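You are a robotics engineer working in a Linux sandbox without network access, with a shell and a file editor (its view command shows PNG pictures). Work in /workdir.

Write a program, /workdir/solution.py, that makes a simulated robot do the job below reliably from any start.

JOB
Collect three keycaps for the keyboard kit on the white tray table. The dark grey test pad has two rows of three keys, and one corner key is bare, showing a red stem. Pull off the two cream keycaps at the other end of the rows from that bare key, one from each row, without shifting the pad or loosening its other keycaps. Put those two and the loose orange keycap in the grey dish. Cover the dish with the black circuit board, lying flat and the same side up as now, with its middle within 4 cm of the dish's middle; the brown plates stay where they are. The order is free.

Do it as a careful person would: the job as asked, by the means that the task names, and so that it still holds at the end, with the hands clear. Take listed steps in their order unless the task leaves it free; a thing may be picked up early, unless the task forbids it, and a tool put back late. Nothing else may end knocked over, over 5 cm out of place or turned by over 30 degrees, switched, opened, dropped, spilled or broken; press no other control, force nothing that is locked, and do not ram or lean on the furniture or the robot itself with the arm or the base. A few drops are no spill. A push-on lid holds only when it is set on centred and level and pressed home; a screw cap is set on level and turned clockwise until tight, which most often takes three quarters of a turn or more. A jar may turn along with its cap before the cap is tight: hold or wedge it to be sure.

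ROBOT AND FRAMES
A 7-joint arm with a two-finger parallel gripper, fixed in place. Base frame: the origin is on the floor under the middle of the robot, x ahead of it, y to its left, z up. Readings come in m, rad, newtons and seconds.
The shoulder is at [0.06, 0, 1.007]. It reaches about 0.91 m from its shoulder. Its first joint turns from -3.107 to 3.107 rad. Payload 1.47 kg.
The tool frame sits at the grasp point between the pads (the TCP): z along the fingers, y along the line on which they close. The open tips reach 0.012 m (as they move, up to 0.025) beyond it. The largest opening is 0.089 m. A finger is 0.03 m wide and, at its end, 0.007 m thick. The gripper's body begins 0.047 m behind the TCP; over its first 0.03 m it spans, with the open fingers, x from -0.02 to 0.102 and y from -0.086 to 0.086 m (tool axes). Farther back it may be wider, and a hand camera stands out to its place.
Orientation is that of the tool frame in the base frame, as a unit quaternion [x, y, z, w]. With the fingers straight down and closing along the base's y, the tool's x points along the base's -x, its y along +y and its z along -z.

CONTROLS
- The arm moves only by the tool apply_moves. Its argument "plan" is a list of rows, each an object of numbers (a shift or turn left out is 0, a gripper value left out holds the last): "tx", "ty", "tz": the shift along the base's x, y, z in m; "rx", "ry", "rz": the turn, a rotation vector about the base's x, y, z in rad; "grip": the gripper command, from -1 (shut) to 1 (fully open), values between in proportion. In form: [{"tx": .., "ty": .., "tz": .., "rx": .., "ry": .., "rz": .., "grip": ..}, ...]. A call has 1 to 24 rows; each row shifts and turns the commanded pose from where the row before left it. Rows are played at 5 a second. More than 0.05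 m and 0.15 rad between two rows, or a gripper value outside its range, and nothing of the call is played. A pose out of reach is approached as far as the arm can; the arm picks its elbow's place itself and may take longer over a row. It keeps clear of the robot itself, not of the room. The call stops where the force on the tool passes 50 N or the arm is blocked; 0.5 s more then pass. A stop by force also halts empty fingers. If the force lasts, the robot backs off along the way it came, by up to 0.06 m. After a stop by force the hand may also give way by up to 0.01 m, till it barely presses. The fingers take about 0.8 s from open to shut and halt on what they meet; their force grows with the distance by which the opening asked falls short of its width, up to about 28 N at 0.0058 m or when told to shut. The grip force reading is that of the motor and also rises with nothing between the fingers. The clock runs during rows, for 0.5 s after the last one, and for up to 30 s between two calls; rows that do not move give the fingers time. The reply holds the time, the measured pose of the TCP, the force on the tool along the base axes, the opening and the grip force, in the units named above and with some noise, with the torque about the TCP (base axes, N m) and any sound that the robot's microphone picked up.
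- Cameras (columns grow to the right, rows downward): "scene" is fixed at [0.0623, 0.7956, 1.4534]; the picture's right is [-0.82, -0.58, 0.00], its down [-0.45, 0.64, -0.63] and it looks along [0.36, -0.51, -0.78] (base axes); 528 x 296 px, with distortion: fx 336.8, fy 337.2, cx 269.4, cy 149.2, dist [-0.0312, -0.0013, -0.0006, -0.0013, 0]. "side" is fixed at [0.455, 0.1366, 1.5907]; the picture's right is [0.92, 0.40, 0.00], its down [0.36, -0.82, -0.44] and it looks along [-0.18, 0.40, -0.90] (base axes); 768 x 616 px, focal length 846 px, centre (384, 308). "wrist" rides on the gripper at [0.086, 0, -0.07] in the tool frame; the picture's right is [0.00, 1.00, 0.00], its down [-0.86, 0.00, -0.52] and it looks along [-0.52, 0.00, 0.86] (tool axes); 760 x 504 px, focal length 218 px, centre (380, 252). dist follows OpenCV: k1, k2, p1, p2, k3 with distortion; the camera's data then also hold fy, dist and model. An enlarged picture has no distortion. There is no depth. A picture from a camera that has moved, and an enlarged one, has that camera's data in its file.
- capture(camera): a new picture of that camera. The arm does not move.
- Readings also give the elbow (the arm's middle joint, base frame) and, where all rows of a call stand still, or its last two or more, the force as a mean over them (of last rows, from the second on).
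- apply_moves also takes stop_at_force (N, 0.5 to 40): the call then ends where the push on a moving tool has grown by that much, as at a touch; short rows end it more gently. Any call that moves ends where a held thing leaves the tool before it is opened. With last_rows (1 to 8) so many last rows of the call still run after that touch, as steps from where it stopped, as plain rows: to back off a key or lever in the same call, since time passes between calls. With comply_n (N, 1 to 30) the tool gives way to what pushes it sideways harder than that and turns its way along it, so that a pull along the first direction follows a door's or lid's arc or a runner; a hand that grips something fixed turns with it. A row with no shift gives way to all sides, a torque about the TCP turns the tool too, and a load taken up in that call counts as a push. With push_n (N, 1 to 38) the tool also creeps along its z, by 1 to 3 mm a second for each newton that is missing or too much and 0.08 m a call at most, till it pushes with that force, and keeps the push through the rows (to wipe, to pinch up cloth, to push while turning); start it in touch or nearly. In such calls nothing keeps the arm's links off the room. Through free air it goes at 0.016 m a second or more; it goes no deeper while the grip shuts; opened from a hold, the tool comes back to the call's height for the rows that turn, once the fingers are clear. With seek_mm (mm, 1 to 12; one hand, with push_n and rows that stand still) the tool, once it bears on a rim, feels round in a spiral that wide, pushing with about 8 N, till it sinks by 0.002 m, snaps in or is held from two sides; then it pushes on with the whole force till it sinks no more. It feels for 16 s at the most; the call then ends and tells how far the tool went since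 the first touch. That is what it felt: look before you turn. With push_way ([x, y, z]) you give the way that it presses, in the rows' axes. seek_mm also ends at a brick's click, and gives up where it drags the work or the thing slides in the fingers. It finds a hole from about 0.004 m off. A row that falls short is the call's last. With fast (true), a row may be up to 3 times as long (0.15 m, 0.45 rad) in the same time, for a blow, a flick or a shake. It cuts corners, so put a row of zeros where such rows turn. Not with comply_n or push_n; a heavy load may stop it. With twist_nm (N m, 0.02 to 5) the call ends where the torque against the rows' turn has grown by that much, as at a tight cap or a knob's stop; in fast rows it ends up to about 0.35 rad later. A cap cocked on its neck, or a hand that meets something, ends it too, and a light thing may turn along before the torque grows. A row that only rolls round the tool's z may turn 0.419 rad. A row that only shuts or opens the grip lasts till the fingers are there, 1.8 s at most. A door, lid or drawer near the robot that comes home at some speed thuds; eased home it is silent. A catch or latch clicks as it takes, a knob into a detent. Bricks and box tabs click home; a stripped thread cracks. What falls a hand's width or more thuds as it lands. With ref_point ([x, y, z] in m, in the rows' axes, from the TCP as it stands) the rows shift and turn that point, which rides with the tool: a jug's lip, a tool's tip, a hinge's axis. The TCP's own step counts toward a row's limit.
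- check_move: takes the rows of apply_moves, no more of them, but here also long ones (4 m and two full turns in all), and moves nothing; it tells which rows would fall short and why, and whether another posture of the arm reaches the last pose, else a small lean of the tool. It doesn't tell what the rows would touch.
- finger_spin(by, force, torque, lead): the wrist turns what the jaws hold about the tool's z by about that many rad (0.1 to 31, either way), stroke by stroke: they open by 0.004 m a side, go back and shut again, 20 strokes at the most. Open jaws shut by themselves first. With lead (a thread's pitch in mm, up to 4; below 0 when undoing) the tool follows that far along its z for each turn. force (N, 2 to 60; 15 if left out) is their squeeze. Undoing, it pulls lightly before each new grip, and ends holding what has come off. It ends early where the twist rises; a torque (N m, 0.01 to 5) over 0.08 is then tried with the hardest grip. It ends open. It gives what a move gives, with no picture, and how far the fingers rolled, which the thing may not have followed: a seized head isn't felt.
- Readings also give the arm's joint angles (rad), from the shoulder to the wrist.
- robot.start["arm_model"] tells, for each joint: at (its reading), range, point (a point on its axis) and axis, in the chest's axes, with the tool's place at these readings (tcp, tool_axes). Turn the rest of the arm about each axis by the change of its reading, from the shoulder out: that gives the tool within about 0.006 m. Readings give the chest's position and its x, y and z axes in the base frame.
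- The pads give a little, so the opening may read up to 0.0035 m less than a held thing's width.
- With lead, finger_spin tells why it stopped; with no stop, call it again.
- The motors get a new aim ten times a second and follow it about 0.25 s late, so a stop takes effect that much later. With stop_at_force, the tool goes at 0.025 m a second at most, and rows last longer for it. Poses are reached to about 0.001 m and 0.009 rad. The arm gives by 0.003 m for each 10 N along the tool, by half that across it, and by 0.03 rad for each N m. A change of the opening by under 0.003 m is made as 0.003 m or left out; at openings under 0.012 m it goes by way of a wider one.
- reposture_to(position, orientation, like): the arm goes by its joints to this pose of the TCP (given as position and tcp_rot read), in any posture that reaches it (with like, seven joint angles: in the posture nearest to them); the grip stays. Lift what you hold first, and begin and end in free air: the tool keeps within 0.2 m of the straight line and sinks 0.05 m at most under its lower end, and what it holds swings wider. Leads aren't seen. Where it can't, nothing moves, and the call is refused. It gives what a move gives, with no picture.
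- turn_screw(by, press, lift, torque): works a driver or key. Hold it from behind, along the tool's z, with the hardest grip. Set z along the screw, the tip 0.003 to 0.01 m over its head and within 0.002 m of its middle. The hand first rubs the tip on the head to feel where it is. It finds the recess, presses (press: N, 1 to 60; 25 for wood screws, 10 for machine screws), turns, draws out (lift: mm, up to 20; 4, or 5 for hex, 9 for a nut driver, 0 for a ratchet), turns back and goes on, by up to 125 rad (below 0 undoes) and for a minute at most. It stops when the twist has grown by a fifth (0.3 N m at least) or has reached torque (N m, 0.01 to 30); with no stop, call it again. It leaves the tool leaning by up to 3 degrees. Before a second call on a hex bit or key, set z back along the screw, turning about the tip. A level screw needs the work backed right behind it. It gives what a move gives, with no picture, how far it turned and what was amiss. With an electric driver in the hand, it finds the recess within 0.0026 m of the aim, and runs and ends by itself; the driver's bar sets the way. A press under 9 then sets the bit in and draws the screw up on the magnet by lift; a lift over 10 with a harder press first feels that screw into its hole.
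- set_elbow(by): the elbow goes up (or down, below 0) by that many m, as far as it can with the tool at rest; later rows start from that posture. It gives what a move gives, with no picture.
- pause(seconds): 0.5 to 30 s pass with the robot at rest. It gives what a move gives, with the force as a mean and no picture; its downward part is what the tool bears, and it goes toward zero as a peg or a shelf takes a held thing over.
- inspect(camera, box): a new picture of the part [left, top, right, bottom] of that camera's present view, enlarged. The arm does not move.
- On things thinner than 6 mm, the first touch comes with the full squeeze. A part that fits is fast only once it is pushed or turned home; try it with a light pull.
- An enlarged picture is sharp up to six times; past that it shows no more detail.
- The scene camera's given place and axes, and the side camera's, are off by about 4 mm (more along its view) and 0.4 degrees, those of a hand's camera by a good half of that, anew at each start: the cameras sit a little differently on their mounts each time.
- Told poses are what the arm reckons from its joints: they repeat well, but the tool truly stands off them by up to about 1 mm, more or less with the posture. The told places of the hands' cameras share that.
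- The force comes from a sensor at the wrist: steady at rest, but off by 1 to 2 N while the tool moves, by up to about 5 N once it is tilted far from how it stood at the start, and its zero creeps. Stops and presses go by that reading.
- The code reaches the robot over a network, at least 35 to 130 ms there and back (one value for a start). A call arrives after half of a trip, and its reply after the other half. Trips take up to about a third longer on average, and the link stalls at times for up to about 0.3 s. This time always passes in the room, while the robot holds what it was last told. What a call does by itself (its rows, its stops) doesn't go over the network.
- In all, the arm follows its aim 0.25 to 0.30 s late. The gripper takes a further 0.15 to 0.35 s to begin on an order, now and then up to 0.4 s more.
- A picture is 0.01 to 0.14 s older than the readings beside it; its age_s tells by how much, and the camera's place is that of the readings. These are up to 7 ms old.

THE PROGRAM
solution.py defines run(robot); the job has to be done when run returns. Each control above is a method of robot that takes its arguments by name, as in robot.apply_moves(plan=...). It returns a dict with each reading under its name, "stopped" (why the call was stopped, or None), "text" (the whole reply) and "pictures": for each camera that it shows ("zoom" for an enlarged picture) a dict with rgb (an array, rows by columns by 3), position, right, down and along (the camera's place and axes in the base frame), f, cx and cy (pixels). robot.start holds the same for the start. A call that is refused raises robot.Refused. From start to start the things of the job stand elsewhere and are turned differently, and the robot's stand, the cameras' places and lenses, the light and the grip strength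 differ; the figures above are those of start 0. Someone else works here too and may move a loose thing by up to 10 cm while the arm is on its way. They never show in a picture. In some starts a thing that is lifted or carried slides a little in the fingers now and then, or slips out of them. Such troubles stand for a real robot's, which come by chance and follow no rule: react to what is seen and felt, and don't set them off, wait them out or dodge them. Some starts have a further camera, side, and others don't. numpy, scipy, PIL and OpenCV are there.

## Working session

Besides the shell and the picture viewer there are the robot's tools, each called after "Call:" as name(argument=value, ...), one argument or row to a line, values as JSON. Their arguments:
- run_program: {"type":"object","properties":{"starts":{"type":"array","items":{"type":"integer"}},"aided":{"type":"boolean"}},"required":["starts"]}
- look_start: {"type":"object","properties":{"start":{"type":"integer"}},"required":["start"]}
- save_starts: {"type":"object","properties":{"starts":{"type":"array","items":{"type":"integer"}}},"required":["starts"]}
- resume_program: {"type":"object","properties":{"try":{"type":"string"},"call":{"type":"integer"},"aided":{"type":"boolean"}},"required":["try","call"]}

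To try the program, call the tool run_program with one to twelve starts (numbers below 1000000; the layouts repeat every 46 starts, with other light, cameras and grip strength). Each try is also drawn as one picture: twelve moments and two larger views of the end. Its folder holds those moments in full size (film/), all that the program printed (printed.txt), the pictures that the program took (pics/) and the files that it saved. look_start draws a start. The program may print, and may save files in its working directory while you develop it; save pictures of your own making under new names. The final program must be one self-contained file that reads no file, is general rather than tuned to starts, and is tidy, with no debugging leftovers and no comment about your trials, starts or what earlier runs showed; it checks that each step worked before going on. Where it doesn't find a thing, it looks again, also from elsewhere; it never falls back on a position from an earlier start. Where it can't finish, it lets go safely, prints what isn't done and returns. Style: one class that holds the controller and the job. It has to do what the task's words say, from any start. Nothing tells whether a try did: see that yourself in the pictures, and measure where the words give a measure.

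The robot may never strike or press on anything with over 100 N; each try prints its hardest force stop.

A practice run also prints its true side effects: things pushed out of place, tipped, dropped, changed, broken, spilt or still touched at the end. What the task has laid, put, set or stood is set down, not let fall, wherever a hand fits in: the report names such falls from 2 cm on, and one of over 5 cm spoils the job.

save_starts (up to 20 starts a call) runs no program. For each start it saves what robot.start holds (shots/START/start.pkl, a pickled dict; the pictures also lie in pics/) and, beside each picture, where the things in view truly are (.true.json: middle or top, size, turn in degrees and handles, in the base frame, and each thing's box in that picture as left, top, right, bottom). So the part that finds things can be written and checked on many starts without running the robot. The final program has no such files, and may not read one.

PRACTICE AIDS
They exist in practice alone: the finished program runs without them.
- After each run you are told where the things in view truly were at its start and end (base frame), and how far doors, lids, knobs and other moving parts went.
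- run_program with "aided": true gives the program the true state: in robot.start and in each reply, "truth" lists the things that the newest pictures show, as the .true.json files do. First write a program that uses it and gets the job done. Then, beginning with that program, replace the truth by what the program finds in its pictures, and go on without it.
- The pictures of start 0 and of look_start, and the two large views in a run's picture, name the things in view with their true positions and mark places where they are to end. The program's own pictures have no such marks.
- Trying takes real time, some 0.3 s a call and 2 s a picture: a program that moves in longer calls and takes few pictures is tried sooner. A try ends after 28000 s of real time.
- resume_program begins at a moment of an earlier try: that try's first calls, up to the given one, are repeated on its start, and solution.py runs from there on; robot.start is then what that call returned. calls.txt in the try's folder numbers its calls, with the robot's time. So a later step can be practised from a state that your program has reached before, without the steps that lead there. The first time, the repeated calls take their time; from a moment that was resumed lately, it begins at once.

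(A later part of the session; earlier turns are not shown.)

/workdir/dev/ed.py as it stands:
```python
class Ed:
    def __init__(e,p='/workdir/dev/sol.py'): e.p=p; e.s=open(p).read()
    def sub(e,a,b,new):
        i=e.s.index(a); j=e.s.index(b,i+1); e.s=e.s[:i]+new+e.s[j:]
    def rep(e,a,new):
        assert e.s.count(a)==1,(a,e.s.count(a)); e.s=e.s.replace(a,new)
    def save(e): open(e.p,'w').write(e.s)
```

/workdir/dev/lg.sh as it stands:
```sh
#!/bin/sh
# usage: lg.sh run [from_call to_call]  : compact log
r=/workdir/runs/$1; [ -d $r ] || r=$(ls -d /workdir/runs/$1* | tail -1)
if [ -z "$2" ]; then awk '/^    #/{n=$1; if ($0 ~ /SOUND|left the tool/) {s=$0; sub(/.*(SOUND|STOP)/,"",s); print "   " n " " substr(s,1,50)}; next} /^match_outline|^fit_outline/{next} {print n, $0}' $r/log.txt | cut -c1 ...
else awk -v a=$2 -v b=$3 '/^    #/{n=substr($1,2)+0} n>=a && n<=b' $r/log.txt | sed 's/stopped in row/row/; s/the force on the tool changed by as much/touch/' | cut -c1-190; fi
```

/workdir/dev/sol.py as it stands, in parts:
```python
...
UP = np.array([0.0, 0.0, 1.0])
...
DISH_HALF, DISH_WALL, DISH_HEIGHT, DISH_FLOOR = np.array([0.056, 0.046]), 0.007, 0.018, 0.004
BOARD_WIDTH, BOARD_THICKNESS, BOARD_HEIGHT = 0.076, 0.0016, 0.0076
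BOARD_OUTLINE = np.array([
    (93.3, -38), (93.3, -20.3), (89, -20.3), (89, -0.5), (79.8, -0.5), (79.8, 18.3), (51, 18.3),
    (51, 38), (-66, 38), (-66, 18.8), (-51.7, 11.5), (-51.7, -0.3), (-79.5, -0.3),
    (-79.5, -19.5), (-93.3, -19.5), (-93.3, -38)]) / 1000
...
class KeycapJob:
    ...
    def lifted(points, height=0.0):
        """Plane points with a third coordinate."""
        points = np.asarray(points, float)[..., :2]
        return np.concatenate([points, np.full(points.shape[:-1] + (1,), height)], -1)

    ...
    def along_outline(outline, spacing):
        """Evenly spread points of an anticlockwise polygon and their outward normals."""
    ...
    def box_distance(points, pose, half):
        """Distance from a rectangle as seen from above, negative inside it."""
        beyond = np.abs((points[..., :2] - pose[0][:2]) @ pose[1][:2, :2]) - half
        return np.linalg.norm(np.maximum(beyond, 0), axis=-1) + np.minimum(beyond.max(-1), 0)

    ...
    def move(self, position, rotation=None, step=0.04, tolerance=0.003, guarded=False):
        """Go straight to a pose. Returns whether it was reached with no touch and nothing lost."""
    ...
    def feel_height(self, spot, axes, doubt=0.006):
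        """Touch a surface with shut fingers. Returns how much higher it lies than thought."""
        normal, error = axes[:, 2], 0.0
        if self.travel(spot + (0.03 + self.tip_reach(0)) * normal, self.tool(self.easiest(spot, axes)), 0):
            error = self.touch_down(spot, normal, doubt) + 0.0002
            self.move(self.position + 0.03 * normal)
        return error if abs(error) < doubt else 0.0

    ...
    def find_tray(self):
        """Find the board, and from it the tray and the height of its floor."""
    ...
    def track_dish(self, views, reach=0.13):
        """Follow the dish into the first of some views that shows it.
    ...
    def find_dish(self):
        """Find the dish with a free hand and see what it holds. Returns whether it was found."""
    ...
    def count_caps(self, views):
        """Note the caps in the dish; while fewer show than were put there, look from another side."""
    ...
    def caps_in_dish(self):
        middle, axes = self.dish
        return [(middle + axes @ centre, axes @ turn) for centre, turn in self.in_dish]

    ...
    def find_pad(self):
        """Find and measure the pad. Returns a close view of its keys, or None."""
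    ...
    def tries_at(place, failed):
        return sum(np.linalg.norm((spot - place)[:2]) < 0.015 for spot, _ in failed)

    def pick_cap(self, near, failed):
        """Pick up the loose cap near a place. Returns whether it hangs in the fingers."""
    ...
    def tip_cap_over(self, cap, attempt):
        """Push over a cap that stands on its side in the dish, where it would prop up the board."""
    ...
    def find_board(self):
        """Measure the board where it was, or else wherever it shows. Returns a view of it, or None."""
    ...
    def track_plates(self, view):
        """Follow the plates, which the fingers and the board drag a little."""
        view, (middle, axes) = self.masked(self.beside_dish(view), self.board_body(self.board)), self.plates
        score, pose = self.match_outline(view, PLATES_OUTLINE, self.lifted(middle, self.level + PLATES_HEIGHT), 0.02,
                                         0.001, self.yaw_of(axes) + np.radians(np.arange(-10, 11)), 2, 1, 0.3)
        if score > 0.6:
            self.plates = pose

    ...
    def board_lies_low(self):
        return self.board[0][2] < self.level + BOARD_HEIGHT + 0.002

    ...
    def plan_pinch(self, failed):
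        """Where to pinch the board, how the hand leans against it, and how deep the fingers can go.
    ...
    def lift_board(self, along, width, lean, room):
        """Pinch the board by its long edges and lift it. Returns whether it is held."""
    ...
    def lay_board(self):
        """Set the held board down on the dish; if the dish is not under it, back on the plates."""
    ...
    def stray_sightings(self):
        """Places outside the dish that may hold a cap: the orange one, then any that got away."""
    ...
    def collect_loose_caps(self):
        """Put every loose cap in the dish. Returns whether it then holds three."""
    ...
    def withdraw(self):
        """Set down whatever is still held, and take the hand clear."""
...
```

Call:
run_program(
  starts=[7,26,8,29,30,42,43,11,13,15],
  aided=true,
)

```text
start 7: the program ran to its end; ended at 248 s after 165 calls; force stops 0; side effects: none; picture: runs/064_start7/film.png
truly, at the start (base frame, m): keycap four middle [0.544, 0.439, 0.766], turned -90.0 degrees; test dish top [0.455, 0.5, 0.744], turned -90.0 degrees; keycap one middle [0.563, 0.439, 0.766], turned -90.0 degrees; orange keycap middle [0.48, 0.393, 0.744], turned -30.0 degrees; black circuit board middle [0.337, 0.518, 0.747], turned -90.0 degrees; grey test dish middle [0.455, 0.5, 0.749], turned -90.0 degrees; six-key test pad middle [0.58, 0.421, 0.752], turned -90.0 degrees; kitchen scale middle [0.07, 0.38, 0.749], turned -90.0 degrees; black probe middle [0.057, 0.576, 0.745], turned 0.0 degrees; red probe middle [0.057, 0.621, 0.745], turned -1.0 degrees; kitchen scale tare button middle [-0.016, 0.325, 0.759], slid to -0.0 (shut 0.0, open 0.002); brown stepped plate middle [0.336, 0.516, 0.744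], turned -90.0 degrees; brown stepped plate middle [0.336, 0.516, 0.741], turned -90.0 degrees; meter dial middle [0.068, 0.72, 0.777], turned to 0.0 degrees (shut 0.0, open 100.0); green multimeter middle [0.08, 0.72, 0.755], turned -90.0 degrees; audio jack middle [0.293, 0.657, 0.743], turned -97.0 degrees
truly, at the end (base frame, m): keycap four middle [0.463, 0.469, 0.748], turned -90.0 degrees; test dish top [0.456, 0.5, 0.744], turned -90.0 degrees; keycap one middle [0.464, 0.495, 0.748], turned -90.0 degrees; orange keycap middle [0.429, 0.524, 0.748], turned 119.0 degrees; black circuit board middle [0.468, 0.505, 0.759], turned -92.0 degrees; grey test dish middle [0.456, 0.5, 0.749], turned -90.0 degrees; six-key test pad middle [0.583, 0.42, 0.753], turned -90.0 degrees; test key four middle [0.547, 0.439, 0.762], slid to -0.0 (shut 0.0, open 0.004); keycap five middle [0.547, 0.42, 0.766], turned -90.0 degrees; test key one middle [0.566, 0.439, 0.763], slid to -0.0 (shut 0.0, open 0.004); keycap two middle [0.566, 0.42, 0.766], turned -90.0 degrees; test key six middle [0.547, 0.401, 0.762], slid to -0.0 (shut 0.0, open 0.004); keycap three middle [0.566, 0.401, 0.766], turned -90.0 degrees; brown stepped plate middle [0.341, 0.518, 0.744], turned -91.0 degrees; brown stepped plate middle [0.341, 0.518, 0.741], turned -91.0 degrees; six-key test pad cord middle [0.7, 0.409, 0.738]
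truly, parts that move: kitchen scale tare button slides from 0 (shut) to 2 (open) mm: -0 at the start, -0 to -0 on the way, -0 at the end; meter dial turns from 0 (shut) to 100 (open) degrees: 0 at the start, 0 to 0 on the way, 0 at the end; test key six slides from 0 (shut) to 4 (open) mm: -0 at the start, -0 to -0 on the way, -0 at the end; test key four slides from 0 (shut) to 4 (open) mm: -0 at the start, -0 to 0.6 on the way, -0 at the end; test key one slides from 0 (shut) to 4 (open) mm: -0 at the start, -0 to -0 on the way, -0 at the end
Done.
pad+ loosen pull+ put+ pull+ put+ pick+ put- lift+ lay
t=248 calls=165 level=0.7401

start 26: the program ran to its end; ended at 261 s after 171 calls; force stops 0; side effects: none; picture: runs/064_start26/film.png
truly, at the start (base frame, m): keycap four middle [0.551, 0.465, 0.765], turned 0.0 degrees; test dish top [0.444, 0.601, 0.744], turned -90.0 degrees; keycap one middle [0.551, 0.484, 0.765], turned 0.0 degrees; orange keycap middle [0.465, 0.46, 0.744], turned -130.0 degrees; black circuit board middle [0.337, 0.568, 0.747], turned -90.0 degrees; grey test dish middle [0.444, 0.601, 0.749], turned -90.0 degrees; six-key test pad middle [0.57, 0.5, 0.751], turned 0.0 degrees; kitchen scale middle [0.07, 0.43, 0.749], turned -90.0 degrees; kitchen scale tare button middle [-0.016, 0.375, 0.759], slid to -0.0 (shut 0.0, open 0.002); brown stepped plate middle [0.336, 0.566, 0.744], turned -90.0 degrees; brown stepped plate middle [0.336, 0.566, 0.741], turned -90.0 degrees
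truly, at the end (base frame, m): keycap four middle [0.437, 0.583, 0.748], turned 0.0 degrees; test dish top [0.444, 0.601, 0.744], turned -90.0 degrees; keycap one middle [0.432, 0.614, 0.748], turned 0.0 degrees; orange keycap middle [0.465, 0.578, 0.748], turned -90.0 degrees; black circuit board middle [0.452, 0.601, 0.759], turned -92.0 degrees; grey test dish middle [0.444, 0.601, 0.749], turned -90.0 degrees; six-key test pad middle [0.569, 0.499, 0.751], turned 0.0 degrees; test key one middle [0.55, 0.483, 0.762], slid to -0.0 (shut 0.0, open 0.004); six-key test pad cord middle [0.579, 0.584, 0.766]; brown stepped plate middle [0.34, 0.567, 0.744], turned -90.0 degrees; keycap two middle [0.569, 0.483, 0.765], turned 0.0 degrees; test key four middle [0.55, 0.464, 0.762], slid to -0.0 (shut 0.0, open 0.004); brown stepped plate middle [0.34, 0.567, 0.741], turned -90.0 degrees; six-key test pad plug middle [0.57, 0.649, 0.761], turned -1.0 degrees; keycap five middle [0.569, 0.464, 0.765], turned 0.0 degrees; keycap three middle [0.588, 0.483, 0.765], turned 0.0 degrees
truly, parts that move: kitchen scale tare button slides from 0 (shut) to 2 (open) mm: -0 at the start, -0 to -0 on the way, -0 at the end; test key six slides from 0 (shut) to 4 (open) mm: -0 at the start, -0 to -0 on the way, -0 at the end; test key four slides from 0 (shut) to 4 (open) mm: -0 at the start, -0 to 0.7 on the way, -0 at the end; test key one slides from 0 (shut) to 4 (open) mm: -0 at the start, -0 to -0 on the way, -0 at the end
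Done.
pad+ loosen pull+ put+ pull+ put+ pick+ put+ lift+ lay
t=261 calls=171 level=0.7402

start 8: the program ran to its end; ended at 286 s after 174 calls; force stops 0; side effects: none; picture: runs/064_start8/film.png
truly, at the start (base frame, m): keycap four middle [0.507, 0.411, 0.765], turned 85.0 degrees; test dish top [0.355, 0.5, 0.744], turned -90.0 degrees; keycap one middle [0.488, 0.413, 0.765], turned 85.0 degrees; orange keycap middle [0.324, 0.374, 0.744], turned 30.0 degrees; black circuit board middle [0.237, 0.518, 0.747], turned -90.0 degrees; grey test dish middle [0.355, 0.5, 0.749], turned -90.0 degrees; six-key test pad middle [0.474, 0.433, 0.751], turned 85.0 degrees; black probe middle [-0.043, 0.576, 0.745], turned 0.0 degrees; kitchen scale middle [-0.03, 0.38, 0.749], turned -90.0 degrees; red probe middle [-0.043, 0.621, 0.745], turned -1.0 degrees; kitchen scale tare button middle [-0.116, 0.325, 0.759], slid to -0.0 (shut 0.0, open 0.002); meter dial middle [-0.032, 0.72, 0.777], turned to 0.0 degrees (shut 0.0, open 100.0); green multimeter middle [-0.02, 0.72, 0.755], turned -90.0 degrees; red test lead middle [-0.172, 0.664, 0.743]; black test lead middle [-0.209, 0.657, 0.742]; sponge middle [-0.25, 0.325, 0.756]
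truly, at the end (base frame, m): keycap four middle [0.36, 0.507, 0.748], turned -100.0 degrees; test dish top [0.355, 0.5, 0.744], turned -90.0 degrees; keycap one middle [0.363, 0.485, 0.748], turned 90.0 degrees; orange keycap middle [0.342, 0.473, 0.748], turned 90.0 degrees; black circuit board middle [0.361, 0.505, 0.759], turned -92.0 degrees; grey test dish middle [0.355, 0.5, 0.749], turned -90.0 degrees; six-key test pad middle [0.477, 0.432, 0.751], turned 85.0 degrees; six-key test pad cord middle [0.436, 0.502, 0.758]; six-key test pad plug middle [0.47, 0.6, 0.761], turned -3.0 degrees; keycap three middle [0.494, 0.45, 0.765], turned 85.0 degrees; keycap two middle [0.493, 0.431, 0.765], turned 85.0 degrees; test key six middle [0.513, 0.448, 0.762], slid to -0.0 (shut 0.0, open 0.004); keycap five middle [0.512, 0.429, 0.765], turned 85.0 degrees; test key one middle [0.491, 0.412, 0.762], slid to -0.0 (shut 0.0, open 0.004); test key four middle [0.51, 0.41, 0.762], slid to -0.0 (shut 0.0, open 0.004); brown stepped plate middle [0.239, 0.518, 0.744], turned -90.0 degrees
truly, parts that move: kitchen scale tare button slides from 0 (shut) to 2 (open) mm: -0 at the start, -0 to -0 on the way, -0 at the end; meter dial turns from 0 (shut) to 100 (open) degrees: 0 at the start, 0 to 0 on the way, 0 at the end; test key six slides from 0 (shut) to 4 (open) mm: -0 at the start, -0 to -0 on the way, -0 at the end; test key one slides from 0 (shut) to 4 (open) mm: -0 at the start, -0 to -0 on the way, -0 at the end; test key four slides from 0 (shut) to 4 (open) mm: -0 at the start, -0 to -0 on the way, -0 at the end
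Done.
pad+ loosen pull+ put+ pull+ put- pick+ put+ lift+ lay
t=286 calls=174 level=0.7407

start 29: the program ran to its end; ended at 261 s after 171 calls; force stops 0; side effects: none; picture: runs/064_start29/film.png
truly, at the start (base frame, m): keycap four middle [0.501, 0.415, 0.765], turned 0.0 degrees; test dish top [0.397, 0.565, 0.744], turned 88.0 degrees; keycap one middle [0.501, 0.434, 0.765], turned 0.0 degrees; orange keycap middle [0.401, 0.419, 0.744], turned 71.0 degrees; black circuit board middle [0.287, 0.518, 0.747], turned -90.0 degrees; grey test dish middle [0.397, 0.565, 0.749], turned 88.0 degrees; six-key test pad middle [0.52, 0.45, 0.751], turned 0.0 degrees; keycap five middle [0.52, 0.415, 0.765], turned 0.0 degrees; keycap two middle [0.52, 0.434, 0.765], turned 0.0 degrees; keycap three middle [0.539, 0.434, 0.765], turned 0.0 degrees; brown stepped plate middle [0.286, 0.516, 0.744], turned -90.0 degrees; brown stepped plate middle [0.286, 0.516, 0.741], turned -90.0 degrees; six-key test pad cord middle [0.53, 0.535, 0.766]; kitchen scale middle [0.02, 0.38, 0.749], turned -90.0 degrees; six-key test pad plug middle [0.52, 0.6, 0.761], turned 0.0 degrees
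truly, at the end (base frame, m): keycap four middle [0.419, 0.547, 0.748], turned -1.0 degrees; test dish top [0.397, 0.565, 0.744], turned 88.0 degrees; keycap one middle [0.417, 0.587, 0.748], turned -1.0 degrees; orange keycap middle [0.383, 0.555, 0.748], turned 89.0 degrees; black circuit board middle [0.403, 0.563, 0.759], turned -95.0 degrees; grey test dish middle [0.397, 0.565, 0.749], turned 88.0 degrees; six-key test pad middle [0.519, 0.451, 0.751], turned -1.0 degrees; six-key test pad plug middle [0.52, 0.6, 0.761], turned 0.0 degrees; six-key test pad cord middle [0.53, 0.536, 0.767]; test key one middle [0.5, 0.436, 0.762], slid to -0.0 (shut 0.0, open 0.004); keycap two middle [0.519, 0.435, 0.765], turned -1.0 degrees; wide pink and cream diode strip middle [0.419, 0.699, 0.742], turned -124.0 degrees; keycap three middle [0.538, 0.435, 0.765], turned -1.0 degrees; labelled clear parts bag middle [0.412, 0.705, 0.743]; test key four middle [0.5, 0.416, 0.762], slid to -0.0 (shut 0.0, open 0.004); marked grey pouch middle [0.395, 0.706, 0.745], turned -103.0 degrees
truly, parts that move: test key six slides from 0 (shut) to 4 (open) mm: -0 at the start, -0 to -0 on the way, -0 at the end; test key four slides from 0 (shut) to 4 (open) mm: -0 at the start, -0 to -0 on the way, -0 at the end; test key one slides from 0 (shut) to 4 (open) mm: -0 at the start, -0 to -0 on the way, -0 at the end
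Done.
pad+ loosen pull+ put+ pull+ put+ pick+ put+ lift+ lay
t=261 calls=171 level=0.7403

start 30: the program ran to its end; ended at 264 s after 171 calls; force stops 0; side effects: none; picture: runs/064_start30/film.png
truly, at the start (base frame, m): keycap four middle [0.551, 0.415, 0.765], turned 0.0 degrees; test dish top [0.455, 0.5, 0.744], turned -90.0 degrees; keycap one middle [0.551, 0.434, 0.765], turned 0.0 degrees; orange keycap middle [0.498, 0.37, 0.745], turned 32.0 degrees; black circuit board middle [0.336, 0.518, 0.747], turned -90.0 degrees; grey test dish middle [0.455, 0.5, 0.749], turned -90.0 degrees; six-key test pad middle [0.57, 0.45, 0.751], turned 0.0 degrees; black probe middle [0.057, 0.576, 0.745], turned 0.0 degrees; red probe middle [0.057, 0.621, 0.745], turned -1.0 degrees; kitchen scale middle [0.07, 0.38, 0.749], turned -90.0 degrees; meter dial middle [0.068, 0.72, 0.777], turned to 0.0 degrees (shut 0.0, open 100.0); red test lead middle [-0.073, 0.664, 0.743]; black test lead middle [-0.109, 0.657, 0.742]; kitchen scale tare button middle [-0.016, 0.325, 0.759], slid to -0.0 (shut 0.0, open 0.002); green multimeter middle [0.08, 0.72, 0.755], turned -90.0 degrees; sponge middle [-0.15, 0.325, 0.756]
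truly, at the end (base frame, m): keycap four middle [0.478, 0.516, 0.748], turned 0.0 degrees; test dish top [0.455, 0.5, 0.744], turned -90.0 degrees; keycap one middle [0.458, 0.479, 0.748], turned 0.0 degrees; orange keycap middle [0.45, 0.518, 0.748], turned 89.0 degrees; black circuit board middle [0.462, 0.502, 0.759], turned -93.0 degrees; grey test dish middle [0.455, 0.5, 0.749], turned -90.0 degrees; six-key test pad middle [0.57, 0.449, 0.751], turned 0.0 degrees; six-key test pad cord middle [0.579, 0.535, 0.766]; six-key test pad plug middle [0.57, 0.599, 0.761], turned -1.0 degrees; test key one middle [0.551, 0.433, 0.762], slid to -0.0 (shut 0.0, open 0.004); keycap two middle [0.57, 0.433, 0.765], turned 0.0 degrees; test key four middle [0.551, 0.414, 0.762], slid to -0.0 (shut 0.0, open 0.004); keycap three middle [0.589, 0.433, 0.765], turned 0.0 degrees; keycap five middle [0.57, 0.414, 0.765], turned 0.0 degrees; test key six middle [0.589, 0.414, 0.762], slid to -0.0 (shut 0.0, open 0.004); brown stepped plate middle [0.341, 0.517, 0.744], turned -90.0 degrees
truly, parts that move: meter dial turns from 0 (shut) to 100 (open) degrees: 0 at the start, 0 to 0 on the way, 0 at the end; kitchen scale tare button slides from 0 (shut) to 2 (open) mm: -0 at the start, -0 to -0 on the way, -0 at the end; test key six slides from 0 (shut) to 4 (open) mm: -0 at the start, -0 to -0 on the way, -0 at the end; test key four slides from 0 (shut) to 4 (open) mm: -0 at the start, -0 to -0 on the way, -0 at the end; test key one slides from 0 (shut) to 4 (open) mm: -0 at the start, -0 to -0 on the way, -0 at the end
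Done.
pad+ loosen pull+ put+ pull+ put+ pick+ put+ lift+ lay
t=264 calls=171 level=0.7404

start 42: the program ran to its end; ended at 253 s after 168 calls; force stops 0; side effects: none; picture: runs/064_start42/film.png
truly, at the start (base frame, m): keycap four middle [0.551, 0.415, 0.765], turned 0.0 degrees; test dish top [0.455, 0.5, 0.744], turned -90.0 degrees; keycap one middle [0.551, 0.434, 0.765], turned 0.0 degrees; orange keycap middle [0.441, 0.371, 0.745], turned -54.0 degrees; black circuit board middle [0.337, 0.518, 0.747], turned -90.0 degrees; grey test dish middle [0.455, 0.5, 0.749], turned -90.0 degrees; six-key test pad middle [0.57, 0.45, 0.751], turned 0.0 degrees; keycap five middle [0.57, 0.415, 0.765], turned 0.0 degrees; test key six middle [0.589, 0.415, 0.762], slid to -0.0 (shut 0.0, open 0.004); keycap two middle [0.57, 0.434, 0.765], turned 0.0 degrees; keycap three middle [0.589, 0.434, 0.765], turned 0.0 degrees
truly, at the end (base frame, m): keycap four middle [0.491, 0.545, 0.748], turned -2.0 degrees; test dish top [0.465, 0.529, 0.744], turned -90.0 degrees; keycap one middle [0.471, 0.507, 0.748], turned 0.0 degrees; orange keycap middle [0.472, 0.557, 0.748], turned 8.0 degrees; black circuit board middle [0.472, 0.532, 0.759], turned -93.0 degrees; grey test dish middle [0.465, 0.529, 0.749], turned -90.0 degrees; six-key test pad middle [0.569, 0.452, 0.751], turned -1.0 degrees; six-key test pad cord middle [0.58, 0.536, 0.767]; six-key test pad plug middle [0.57, 0.6, 0.761], turned 0.0 degrees; test key one middle [0.549, 0.436, 0.762], slid to -0.0 (shut 0.0, open 0.004); keycap two middle [0.569, 0.436, 0.765], turned -1.0 degrees; test key four middle [0.549, 0.417, 0.762], slid to -0.0 (shut 0.0, open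 0.004); keycap three middle [0.588, 0.435, 0.765], turned -1.0 degrees; keycap five middle [0.568, 0.416, 0.765], turned -1.0 degrees; test key six middle [0.587, 0.416, 0.762], slid to -0.0 (shut 0.0, open 0.004); brown stepped plate middle [0.34, 0.517, 0.744], turned -90.0 degrees
truly, parts that move: test key six slides from 0 (shut) to 4 (open) mm: -0 at the start, -0 to -0 on the way, -0 at the end; test key four slides from 0 (shut) to 4 (open) mm: -0 at the start, -0 to 0.1 on the way, -0 at the end; test key one slides from 0 (shut) to 4 (open) mm: -0 at the start, -0 to -0 on the way, -0 at the end
Done.
pad+ loosen pull+ put+ pull+ put+ pick+ put- lift+ lay
t=253 calls=168 level=0.7399

start 43: the program ran to its end; ended at 256 s after 170 calls; force stops 0; side effects: none; picture: runs/064_start43/film.png
truly, at the start (base frame, m): keycap four middle [0.501, 0.415, 0.765], turned 0.0 degrees; test dish top [0.409, 0.554, 0.744], turned 91.0 degrees; keycap one middle [0.501, 0.434, 0.765], turned 0.0 degrees; orange keycap middle [0.374, 0.377, 0.744], turned 158.0 degrees; black circuit board middle [0.286, 0.518, 0.747], turned -90.0 degrees; grey test dish middle [0.409, 0.554, 0.749], turned 91.0 degrees; six-key test pad middle [0.52, 0.45, 0.751], turned 0.0 degrees; kitchen scale middle [0.02, 0.38, 0.749], turned -90.0 degrees; brown stepped plate middle [0.286, 0.516, 0.744], turned -90.0 degrees; brown stepped plate middle [0.286, 0.516, 0.741], turned -90.0 degrees; kitchen scale tare button middle [-0.066, 0.325, 0.759], slid to -0.0 (shut 0.0, open 0.002); keycap five middle [0.52, 0.415, 0.765], turned 0.0 degrees; keycap two middle [0.52, 0.434, 0.765], turned 0.0 degrees; keycap three middle [0.539, 0.434, 0.765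], turned 0.0 degrees; black probe middle [0.007, 0.576, 0.745], turned 0.0 degrees; audio jack middle [0.243, 0.657, 0.743], turned -97.0 degrees
truly, at the end (base frame, m): keycap four middle [0.401, 0.532, 0.748], turned 2.0 degrees; test dish top [0.409, 0.554, 0.744], turned 91.0 degrees; keycap one middle [0.416, 0.576, 0.748], turned 0.0 degrees; orange keycap middle [0.377, 0.573, 0.748], turned 90.0 degrees; black circuit board middle [0.414, 0.553, 0.759], turned -93.0 degrees; grey test dish middle [0.409, 0.554, 0.749], turned 91.0 degrees; six-key test pad middle [0.52, 0.453, 0.751], turned -1.0 degrees; six-key test pad plug middle [0.52, 0.6, 0.761], turned 1.0 degrees; six-key test pad cord middle [0.531, 0.537, 0.767]; test key one middle [0.501, 0.437, 0.762], slid to -0.0 (shut 0.0, open 0.004); keycap two middle [0.52, 0.437, 0.765], turned -1.0 degrees; keycap three middle [0.539, 0.437, 0.765], turned -1.0 degrees; test key four middle [0.5, 0.418, 0.762], slid to -0.0 (shut 0.0, open 0.004); keycap five middle [0.519, 0.418, 0.765], turned -1.0 degrees; wide pink and cream diode strip middle [0.419, 0.699, 0.742], turned -124.0 degrees; labelled clear parts bag middle [0.412, 0.705, 0.743]
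truly, parts that move: kitchen scale tare button slides from 0 (shut) to 2 (open) mm: -0 at the start, -0 to -0 on the way, -0 at the end; test key six slides from 0 (shut) to 4 (open) mm: -0 at the start, -0 to -0 on the way, -0 at the end; test key four slides from 0 (shut) to 4 (open) mm: -0 at the start, -0 to 0.6 on the way, -0 at the end; test key one slides from 0 (shut) to 4 (open) mm: -0 at the start, -0 to -0 on the way, -0 at the end
Done.
pad+ loosen pull+ put+ pull+ put+ pick+ put+ lift+ lay
t=256 calls=170 level=0.7402

start 11: the program ran to its end; ended at 333 s after 211 calls; force stops 0; side effects: none; picture: runs/064_start11/film.png
truly, at the start (base frame, m): keycap four middle [0.551, 0.415, 0.765], turned 0.0 degrees; test dish top [0.455, 0.5, 0.744], turned -90.0 degrees; keycap one middle [0.551, 0.434, 0.765], turned 0.0 degrees; orange keycap middle [0.386, 0.378, 0.744], turned 81.0 degrees; black circuit board middle [0.337, 0.518, 0.747], turned -90.0 degrees; grey test dish middle [0.455, 0.5, 0.749], turned -90.0 degrees; six-key test pad middle [0.57, 0.45, 0.751], turned 0.0 degrees; kitchen scale middle [0.07, 0.38, 0.749], turned -90.0 degrees; kitchen scale tare button middle [-0.016, 0.325, 0.759], slid to -0.0 (shut 0.0, open 0.002); brown stepped plate middle [0.336, 0.516, 0.744], turned -90.0 degrees; brown stepped plate middle [0.336, 0.516, 0.741], turned -90.0 degrees; keycap five middle [0.57, 0.415, 0.765], turned 0.0 degrees; keycap two middle [0.57, 0.434, 0.765], turned 0.0 degrees; test key six middle [0.589, 0.415, 0.762], slid to -0.0 (shut 0.0, open 0.004); keycap three middle [0.589, 0.434, 0.765], turned 0.0 degrees; black probe middle [0.057, 0.576, 0.745], turned 0.0 degrees
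truly, at the end (base frame, m): keycap four middle [0.48, 0.52, 0.748], turned 2.0 degrees; test dish top [0.455, 0.5, 0.744], turned -90.0 degrees; keycap one middle [0.463, 0.48, 0.748], turned 0.0 degrees; orange keycap middle [0.464, 0.511, 0.748], turned -61.0 degrees; black circuit board middle [0.46, 0.506, 0.759], turned -92.0 degrees; grey test dish middle [0.455, 0.5, 0.749], turned -90.0 degrees; six-key test pad middle [0.569, 0.451, 0.751], turned -1.0 degrees; test key one middle [0.55, 0.435, 0.762], slid to -0.0 (shut 0.0, open 0.004); keycap two middle [0.569, 0.435, 0.765], turned -1.0 degrees; test key four middle [0.549, 0.416, 0.762], slid to -0.0 (shut 0.0, open 0.004); six-key test pad cord middle [0.58, 0.536, 0.767]; keycap five middle [0.568, 0.416, 0.765], turned -1.0 degrees; keycap three middle [0.588, 0.435, 0.765], turned -1.0 degrees; test key six middle [0.588, 0.416, 0.762], slid to -0.0 (shut 0.0, open 0.004); six-key test pad plug middle [0.57, 0.6, 0.761], turned 0.0 degrees; brown stepped plate middle [0.339, 0.517, 0.744], turned -90.0 degrees
truly, parts that move: kitchen scale tare button slides from 0 (shut) to 2 (open) mm: -0 at the start, -0 to -0 on the way, -0 at the end; test key six slides from 0 (shut) to 4 (open) mm: -0 at the start, -0 to -0 on the way, -0 at the end; test key four slides from 0 (shut) to 4 (open) mm: -0 at the start, -0 to 0.5 on the way, -0 at the end; test key one slides from 0 (shut) to 4 (open) mm: -0 at the start, -0 to -0 on the way, -0 at the end
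Done.
pad+ loosen pull+ put+ pull+ put+ pick- pick+ put- pick+ put- tip lift+ lay
t=333 calls=211 level=0.7398

start 13: the program ran to its end; ended at 292 s after 191 calls; force stops 0; side effects: none; picture: runs/064_start13/film.png
truly, at the start (base frame, m): keycap four middle [0.451, 0.415, 0.765], turned 0.0 degrees; test dish top [0.355, 0.5, 0.744], turned -90.0 degrees; keycap one middle [0.451, 0.434, 0.765], turned 0.0 degrees; orange keycap middle [0.309, 0.39, 0.744], turned -150.0 degrees; black circuit board middle [0.237, 0.518, 0.747], turned -90.0 degrees; grey test dish middle [0.355, 0.5, 0.749], turned -90.0 degrees; six-key test pad middle [0.47, 0.45, 0.751], turned 0.0 degrees; brown stepped plate middle [0.236, 0.516, 0.744], turned -90.0 degrees; brown stepped plate middle [0.236, 0.516, 0.741], turned -90.0 degrees; keycap five middle [0.47, 0.415, 0.765], turned 0.0 degrees; keycap two middle [0.47, 0.434, 0.765], turned 0.0 degrees; keycap three middle [0.489, 0.434, 0.765], turned 0.0 degrees; test key six middle [0.489, 0.415, 0.762], slid to -0.0 (shut 0.0, open 0.004); six-key test pad cord middle [0.48, 0.535, 0.766]; six-key test pad plug middle [0.47, 0.6, 0.761], turned 0.0 degrees; narrow red and cream diode strip middle [0.234, 0.655, 0.742], turned -177.0 degrees
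truly, at the end (base frame, m): keycap four middle [0.36, 0.479, 0.748], turned 0.0 degrees; test dish top [0.353, 0.5, 0.744], turned -90.0 degrees; keycap one middle [0.375, 0.52, 0.748], turned -1.0 degrees; orange keycap middle [0.343, 0.518, 0.748], turned -90.0 degrees; black circuit board middle [0.356, 0.504, 0.759], turned -92.0 degrees; grey test dish middle [0.353, 0.5, 0.749], turned -90.0 degrees; six-key test pad middle [0.469, 0.447, 0.751], turned 0.0 degrees; six-key test pad cord middle [0.479, 0.533, 0.765]; six-key test pad plug middle [0.47, 0.599, 0.761], turned -1.0 degrees; test key one middle [0.45, 0.431, 0.762], slid to -0.0 (shut 0.0, open 0.004); keycap two middle [0.469, 0.431, 0.765], turned 0.0 degrees; keycap three middle [0.488, 0.431, 0.765], turned 0.0 degrees; test key four middle [0.45, 0.412, 0.762], slid to -0.0 (shut 0.0, open 0.004); keycap five middle [0.469, 0.412, 0.765], turned 0.0 degrees; test key six middle [0.488, 0.412, 0.762], slid to -0.0 (shut 0.0, open 0.004); brown stepped plate middle [0.239, 0.518, 0.744], turned -90.0 degrees
truly, parts that move: test key six slides from 0 (shut) to 4 (open) mm: -0 at the start, -0 to -0 on the way, -0 at the end; test key one slides from 0 (shut) to 4 (open) mm: -0 at the start, -0 to 1.7 on the way, -0 at the end; test key four slides from 0 (shut) to 4 (open) mm: -0 at the start, -0 to -0 on the way, -0 at the end
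Done.
pad+ loosen pull+ put+ pull+ put+ pick- pick+ put+ lift+ lay
t=292 calls=191 level=0.7406

start 15: the program ran to its end; ended at 257 s after 168 calls; force stops 0; side effects: none; picture: runs/064_start15/film.png
truly, at the start (base frame, m): keycap four middle [0.501, 0.465, 0.765], turned 0.0 degrees; test dish top [0.405, 0.55, 0.744], turned -90.0 degrees; keycap one middle [0.501, 0.484, 0.765], turned 0.0 degrees; orange keycap middle [0.363, 0.418, 0.744], turned -93.0 degrees; black circuit board middle [0.287, 0.568, 0.747], turned -90.0 degrees; grey test dish middle [0.405, 0.55, 0.749], turned -90.0 degrees; six-key test pad middle [0.52, 0.5, 0.751], turned 0.0 degrees; keycap five middle [0.52, 0.465, 0.765], turned 0.0 degrees; keycap two middle [0.52, 0.484, 0.765], turned 0.0 degrees; keycap three middle [0.539, 0.484, 0.765], turned 0.0 degrees; brown stepped plate middle [0.286, 0.566, 0.744], turned -90.0 degrees; brown stepped plate middle [0.286, 0.566, 0.741], turned -90.0 degrees; six-key test pad cord middle [0.53, 0.585, 0.766]; striped scarf middle [0.706, 0.221, 0.776]; flat pin box middle [0.656, 0.468, 0.703], turned -110.0 degrees; six-key test pad plug middle [0.52, 0.65, 0.761], turned 0.0 degrees
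truly, at the end (base frame, m): keycap four middle [0.429, 0.567, 0.748], turned 0.0 degrees; test dish top [0.405, 0.55, 0.744], turned -90.0 degrees; keycap one middle [0.41, 0.53, 0.748], turned 0.0 degrees; orange keycap middle [0.4, 0.573, 0.748], turned -1.0 degrees; black circuit board middle [0.41, 0.553, 0.759], turned -92.0 degrees; grey test dish middle [0.405, 0.55, 0.749], turned -90.0 degrees; six-key test pad middle [0.518, 0.5, 0.751], turned -1.0 degrees; six-key test pad cord middle [0.53, 0.585, 0.767]; test key one middle [0.499, 0.485, 0.762], slid to -0.0 (shut 0.0, open 0.004); keycap two middle [0.518, 0.484, 0.765], turned -1.0 degrees; six-key test pad plug middle [0.52, 0.649, 0.761], turned 0.0 degrees; test key four middle [0.499, 0.466, 0.762], slid to -0.0 (shut 0.0, open 0.004); keycap five middle [0.518, 0.465, 0.765], turned -1.0 degrees; keycap three middle [0.537, 0.484, 0.765], turned -1.0 degrees; test key six middle [0.537, 0.465, 0.762], slid to -0.0 (shut 0.0, open 0.004); brown stepped plate middle [0.289, 0.568, 0.744], turned -90.0 degrees
truly, parts that move: test key six slides from 0 (shut) to 4 (open) mm: -0 at the start, -0 to -0 on the way, -0 at the end; test key four slides from 0 (shut) to 4 (open) mm: -0 at the start, -0 to 1.3 on the way, -0 at the end; test key one slides from 0 (shut) to 4 (open) mm: -0 at the start, -0 to -0 on the way, -0 at the end
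Done.
pad+ loosen pull+ put+ pull+ put+ pick+ put+ lift+ lay
t=257 calls=168 level=0.7404
```

```bash
cd /workdir; F='touch_down\|red_area\|track_pad -> True\|keycap two\|keycap five\|find_dish -> True'; sh dev/lg.sh 064_start11 | grep -v "$F" | cut -c1-190 | awk '{n=substr($1,2)+0} n>=108 && n<=192'; echo; sh dev/lg.sh 064_start42 | grep "test dish\|track_dish" | head; echo;  sh dev/lg.sh 064_start13 | grep -v "$F" | cut -c1-150 | awk '{n=substr($1,2)+0} n>=112 && n<=150'
```

```text
#109 put_in_dish -> True
#113 track_dish -> 0.0021
#113 spot_caps -> ((1.0156,[0.4624, 0.4807, 0.7483],A(0.0,tilt 0.0)),(0.9726,[0.4759, 0.5197, 0.7483],A(0.0,tilt 0.0)))
#115 capped_ends -> ()
#117 spot_orange -> [0.3862, 0.3838, 0.7458]
#120 measure_cap -> (0.9424,[0.3852, 0.3783, 0.7443],A(85.0,tilt 0.0))
#120 locate_cap -> ([0.3852, 0.3783, 0.7443],A(85.0,tilt 0.0))
#120 plan_grasp -> ([0.3856, 0.3823, 0.7443],A(-95.0,tilt 0.0),0.0260)
#123       TRUTH orange keycap ([0.45, 0.376, 0.744], 81.0, 0)
#124 measure_cap -> (0.1236,[0.3852, 0.3763, 0.7481],A(0.0,tilt 125.0))
#124 pick_cap -> False
#127 track_dish -> 0.0015
#127 spot_caps -> ((1.0292,[0.4624, 0.4792, 0.7483],A(0.0,tilt 0.0)),(0.9837,[0.4774, 0.5182, 0.7483],A(0.0,tilt 0.0)))
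#129 spot_orange -> [0.4495, 0.3828, 0.7458]
#132 measure_cap -> (0.9410,[0.4495, 0.3763, 0.7443],A(85.0,tilt 0.0))
#132 locate_cap -> ([0.4495, 0.3763, 0.7443],A(85.0,tilt 0.0))
#132 plan_grasp -> ([0.4501, 0.3823, 0.7443],A(-95.0,tilt 0.0),0.0260)
#136 measure_cap -> (1.0900,[0.45, 0.3768, 0.7443],A(80.0,tilt 0.0))
#144       TRUTH orange keycap ([0.45, 0.376, 0.784], 86.0, 0)
#144 pick_cap -> True
#144 plan_release -> ([0.4399, 0.5182, 0.7578],A(180.0,tilt 0.0))
   #145  stopped in row 7: the held thing left the tool; t
#145       TRUTH orange keycap ([0.441, 0.427, 0.744], 66.0, 0)
#145 carry -> False
#145 put_in_dish -> False
#149 track_dish -> 0.0000
#149 spot_caps -> ((0.9876,[0.4624, 0.4792, 0.7483],A(0.0,tilt 0.0)),(0.9359,[0.4759, 0.5197, 0.7483],A(0.0,tilt 0.0)))
#151 spot_orange -> [0.4412, 0.4315, 0.7458]
#154 measure_cap -> (1.0591,[0.4407, 0.4265, 0.7443],A(65.0,tilt 0.0))
#154 locate_cap -> ([0.4407, 0.4265, 0.7443],A(65.0,tilt 0.0))
#154 plan_grasp -> ([0.4373, 0.4171, 0.7443],A(-110.0,tilt 0.0),0.0275)
#158 measure_cap -> (0.8558,[0.4412, 0.4265, 0.7443],A(70.0,tilt 0.0))
#164       TRUTH orange keycap ([0.441, 0.426, 0.745], 71.0, 2)
#165       TRUTH orange keycap ([0.441, 0.427, 0.784], 71.0, 2)
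#165 pick_cap -> True
#165 plan_release -> ([0.4399, 0.5182, 0.7578],A(180.0,tilt 0.0))
   #166  stopped in row 5: the held thing left the tool; t
#166       TRUTH keycap four ([0.48, 0.52, 0.748], 2.0, 0)
#166       TRUTH orange keycap ([0.459, 0.521, 0.752], -58.0, 104)
#166 carry -> False
#166 put_in_dish -> False
#170 track_dish -> 0.0000
#170 spot_caps -> ((1.0037,[0.4624, 0.4792, 0.7483],A(0.0,tilt 0.0)),(0.9323,[0.4804, 0.5197, 0.7483],A(5.0,tilt 0.0)),(0.7787,[0.4594, 0.5197, 0.7517],A(36.0,tilt 102.0)
#175       TRUTH orange keycap ([0.464, 0.511, 0.748], -61.0, 180)
#176 tip_cap_over -> None
#180 track_dish -> 0.0000
#180 spot_caps -> ((0.9792,[0.4624, 0.4792, 0.7483],A(0.0,tilt 0.0)),(0.9416,[0.4624, 0.5107, 0.7483],A(30.0,tilt 180.0)),(0.8887,[0.4804, 0.5197, 0.7483],A(5.0,tilt 0.0)
#184 measure_board -> (view,([0.3357, 0.5162, 0.7465],A(92.4,tilt 1.0)))
#184 plan_pinch -> (0.0030,0.0760,-0.0349,0.0029)
#187 track_dish -> 0.0051

       TRUTH grey test dish ([0.455, 0.5, 0.749], -90.0, 0)
#43 track_dish -> 0.0021
#49       TRUTH grey test dish ([0.465, 0.528, 0.749], -90.0, 0)
#80 track_dish -> 0.0290
#82 track_dish -> 0.0000
#90 track_dish -> 0.0000
#106 track_dish -> 0.0015
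#114 track_dish -> 0.0000
#138 track_dish -> 0.0015
#145 track_dish -> 0.0015

#112 track_dish -> 0.0015
#112 spot_caps -> ((1.0061,[0.3616, 0.4802, 0.7491],A(5.0,tilt 0.0)),(0.8982,[0.3766, 0.5192, 0.7491],A(0.0,tilt 180.0)))
#114 capped_ends -> ()
#116 spot_orange -> [0.311, 0.394, 0.7466]
#119 measure_cap -> (1.0652,[0.3085, 0.3905, 0.7451],A(30.0,tilt 0.0))
#119 locate_cap -> ([0.3085, 0.3905, 0.7451],A(30.0,tilt 0.0))
#119 plan_grasp -> ([0.3085, 0.3905, 0.7451],A(120.0,tilt 0.0),0.0260)
#123 measure_cap -> (1.0149,[0.308, 0.3895, 0.7451],A(30.0,tilt 0.0))
#125       TRUTH orange keycap ([0.258, 0.379, 0.744], -158.0, 0)
#130 pick_cap -> False
#134 track_dish -> 0.0015
#134 spot_caps -> ((0.9627,[0.3616, 0.4802, 0.7491],A(0.0,tilt 0.0)),(0.8838,[0.3736, 0.5177, 0.7491],A(0.0,tilt 180.0)))
#136 spot_orange -> [0.2602, 0.3825, 0.7466]
#139 measure_cap -> (1.0466,[0.2572, 0.38, 0.7451],A(25.0,tilt 0.0))
#139 locate_cap -> ([0.2572, 0.38, 0.7451],A(25.0,tilt 0.0))
#139 plan_grasp -> ([0.2539, 0.3873, 0.7451],A(115.0,tilt 0.0),0.0260)
#143 measure_cap -> (1.0515,[0.2572, 0.3795, 0.7451],A(20.0,tilt 0.0))
#149       TRUTH orange keycap ([0.257, 0.38, 0.745], -154.0, 2)
#150       TRUTH orange keycap ([0.257, 0.38, 0.784], -154.0, 2)
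#150 pick_cap -> True
#150 plan_release -> ([0.3376, 0.5192, 0.7586],A(180.0,tilt 0.0))
```

```bash
cd /workdir/dev; cp sol.py sol_v9.py; cat > p6.py <<'E'
from ed import Ed
e=Ed()
e.rep('''    def find_dish(self):
        """Find the dish with a free hand and see what it holds. Returns whether it was found."""''','''    def find_dish(self, added=0):
        """Find the dish with a free hand and see what it holds. Returns whether it was found."""''')
e.rep('self.count_caps(chain([view], views))','self.count_caps(chain([view], views), len(self.in_dish) + added)')
e.rep('''    def count_caps(self, views):
        """Note the caps in the dish; while fewer show than were put there, look from another side."""''','''    def count_caps(self, views, expected):
        """Note the caps in the dish; while fewer show than expected, look from another side."""''')
e.rep('len(caps) >= self.delivered','len(caps) >= expected')
e.rep('        self.delivered = len(caps)\n','')
e.rep('        self.delivered += 1\n','')
e.rep('self.in_dish, self.delivered, self.losses = [], 0, []','self.in_dish, self.losses = [], []')
e.rep('''            self.losses.append(self.tips)
        return self.find_dish()''','''            self.losses.append(self.tips)
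        return self.find_dish(added=int(held))''')
e.rep('''    def deliver(self, held):''','''    def take_stock(self):
        """Find and measure the tray, the pad, the board and the dish. Returns whether all are there."""
        if not (self.find_tray() and self.find_pad() and self.find_board()):
            return False
        self.plates = self.board
        self.level = self.board[0][2] + self.feel_height(*self.board) - BOARD_HEIGHT
        return self.find_dish()

    def deliver(self, held):''')
e.sub('''    def collect_loose_caps(self):''','''    def withdraw(self):''','''    def fill_dish(self):
        """Put every loose cap in the dish and lay it flat. Returns whether the dish then holds three."""
        failed = []
        for _ in range(12):
            if len(self.in_dish) >= 3:
                break
            near = next((place for place in self.stray_sightings() if self.tries_at(place, failed) < 4), None)
            if near is None or not self.deliver(self.pick_cap(near, failed)):
                break
        for attempt in range(4):
            standing = [cap for cap in self.caps_in_dish() if abs(cap[1][2, 2]) < 0.8]
            if not standing:
                break
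            self.tip_cap_over(standing[0], attempt // 2)
            self.find_dish()
        return len(self.in_dish) >= 3

    def cover_dish(self):
        """Lay the board on the dish. Returns whether it is then seen to lie there."""
        failed = []
        for attempt in range(10):
            view = self.find_board()
            if view is None:
                return False
            if attempt:
                self.track_dish([view], 0.13 if self.board_lies_low() else 0.045)
                if self.dish_is_covered(0.025 if attempt < 4 else 0.035):
                    return True
                self.track_plates(view)
                if self.dish_lies_open() and not (self.find_dish() and self.fill_dish()):
                    return False
            pinch = self.plan_pinch(failed)
            if self.lift_board(*pinch):
                failed = []
                self.lay_board()
            else:
                failed.append(pinch[1])
            self.move(self.position + 0.025 * UP, step=0.005)
        return bool(self.find_board()) and self.dish_is_covered(0.035)

''')
e.rep('''    def dish_is_covered(self, tolerance):''','''    def dish_lies_open(self):
        outline = self.board[0] + self.lifted(self.along_outline(BOARD_OUTLINE, 0.01)[0]) @ self.board[1].T
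        return self.board_lies_low() and self.box_distance(outline, self.dish, DISH_HALF).min() > -0.005

    def dish_is_covered(self, tolerance):''')
e.sub('''    def run(self):''','''

def run(robot):''','''    def run(self):
        steps = [(self.take_stock, "finding the tray, the test pad, the circuit board and the dish"),
                 (self.collect_cream_caps, "taking the two cream keycaps off the pad"),
                 (self.fill_dish, "putting the three keycaps in the dish"),
                 (self.cover_dish, "covering the dish with the circuit board")]
        try:
            while steps and steps[0][0]():
                del steps[0]
        except self.robot.Refused as refusal:
            print(f"The robot refused a call: {refusal}")
        finally:
            self.withdraw()
        print(f"Not done: {'; '.join(name for _, name in steps)}." if steps else "Done.")
''')
e.save()
E
python3 p6.py; python3 -m pyflakes sol.py 2>&1 | head -3; awk 'length>120{print FILENAME":"FNR": "$0}' sol.py; python3 - <<'E'
import re,ast
s=open('/workdir/dev/sol.py').read(); t=ast.parse(s)
for n in ast.walk(t):
    if isinstance(n,ast.FunctionDef) and len(re.findall(r'\b'+n.name+r'\b',s))<2: print('unused def',n.name)
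for n in set(re.findall(r'\b[A-Z_]{3,}\b',s))|{'minimize','least_squares','gaussian_filter','gaussian_filter1d','chain','islice','compress'}:
    if len(re.findall(r'\b'+n+r'\b',s))<2: print('once',n)
for n in set(re.findall(r'self\.(\w+)',s)):
    if len(re.findall(r'self\.'+n+r'\b',s))<2 and 'def '+n not in s: print('attr once',n)
E
```

```text
python3.13: No module named pyflakes
sol.py:27:                + [(0.069, 0.0563), (0.073, 0.0563), (0.077, 0.0563), (-0.07, 0.0377), (-0.076, 0.0377), (-0.097, 0.0185)])
sol.py:1247:         sweep = np.vstack([centre + distance * axes[:, 1] + self.finger_prints(0) @ axes.T for distance in (-0.017, -0.002)])
sol.py:1344:                 lowest = spot[2] + sides * width / 2 * frame[2, 1] + np.minimum(sides * frame[2, 1], 0) * FINGER_THICKNESS
sol.py:1348:                 cost = effort + 0.1 * abs(lean) + 200 * np.maximum(needed - holds, 0).sum() - 20 * holds.max() - 5 * holds.min()
unused def __init__
once TCP
once TM_CCORR
once BORDER_REPLICATE
once minimize
once MORPH_CLOSE
once INTER_NEAREST
once MORPH_BLACKHAT
once INTER_LINEAR
```

```bash
cd /workdir; ls dev | head -80; wc -l dev/sol.py; awk 'length>120{print FILENAME": "FNR": "length}' dev/sol.py; cat dev/build.sh
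```

```text
base.py
build.sh
capx.py
collect.py
common.py
dat.py
draws.py
e1.py
e2.py
e3.py
e4.py
e_board.py
e_z.py
ed.py
exp1.py
exph.py
fix.pkl
hook.py
lg.sh
m.png
m2.png
m3.png
mkset.py
mont.py
o.png
off.py
off2.py
p1.py
p2.py
p3.py
p4.py
p5.py
p6.py
pulls.sh
set.pkl
side0.png
side1.png
side2.png
sol.py
sol_v1.py
sol_v2.py
sol_v3.py
sol_v4.py
sol_v5.py
sol_v6.py
sol_v7.py
sol_v8.py
sol_v9.py
t1.py
t10.py
t11.py
t2.py
t3.py
t4.py
t5.py
t6.py
t7.py
t8.py
t9.py
t_dish.py
vis.py
x1.py
x10.py
x2.py
x3.py
x4.py
x5.py
x6.py
x7.py
x8.py
x9.py
1578 dev/sol.py
dev/sol.py: 27: 122
dev/sol.py: 1247: 125
dev/sol.py: 1344: 122
dev/sol.py: 1348: 128
#!/bin/sh
# usage: build.sh [extra.py [run call]]  -> solution.py with logging (and the job's state at that call)
cd /workdir; cat dev/sol.py dev/hook.py $1 > solution.py
[ -n "$2" ] && python3 -c "
import pickle,base64,sys
S=pickle.load(open('runs/$2/states.pkl','rb')); n=max(k for k in S if k<=$3)
print('_STATE=(%d,%r)'%($3,base64.b64encode(S[n])))" >> solution.py
python3 -m py_compile solution.py && echo built
```

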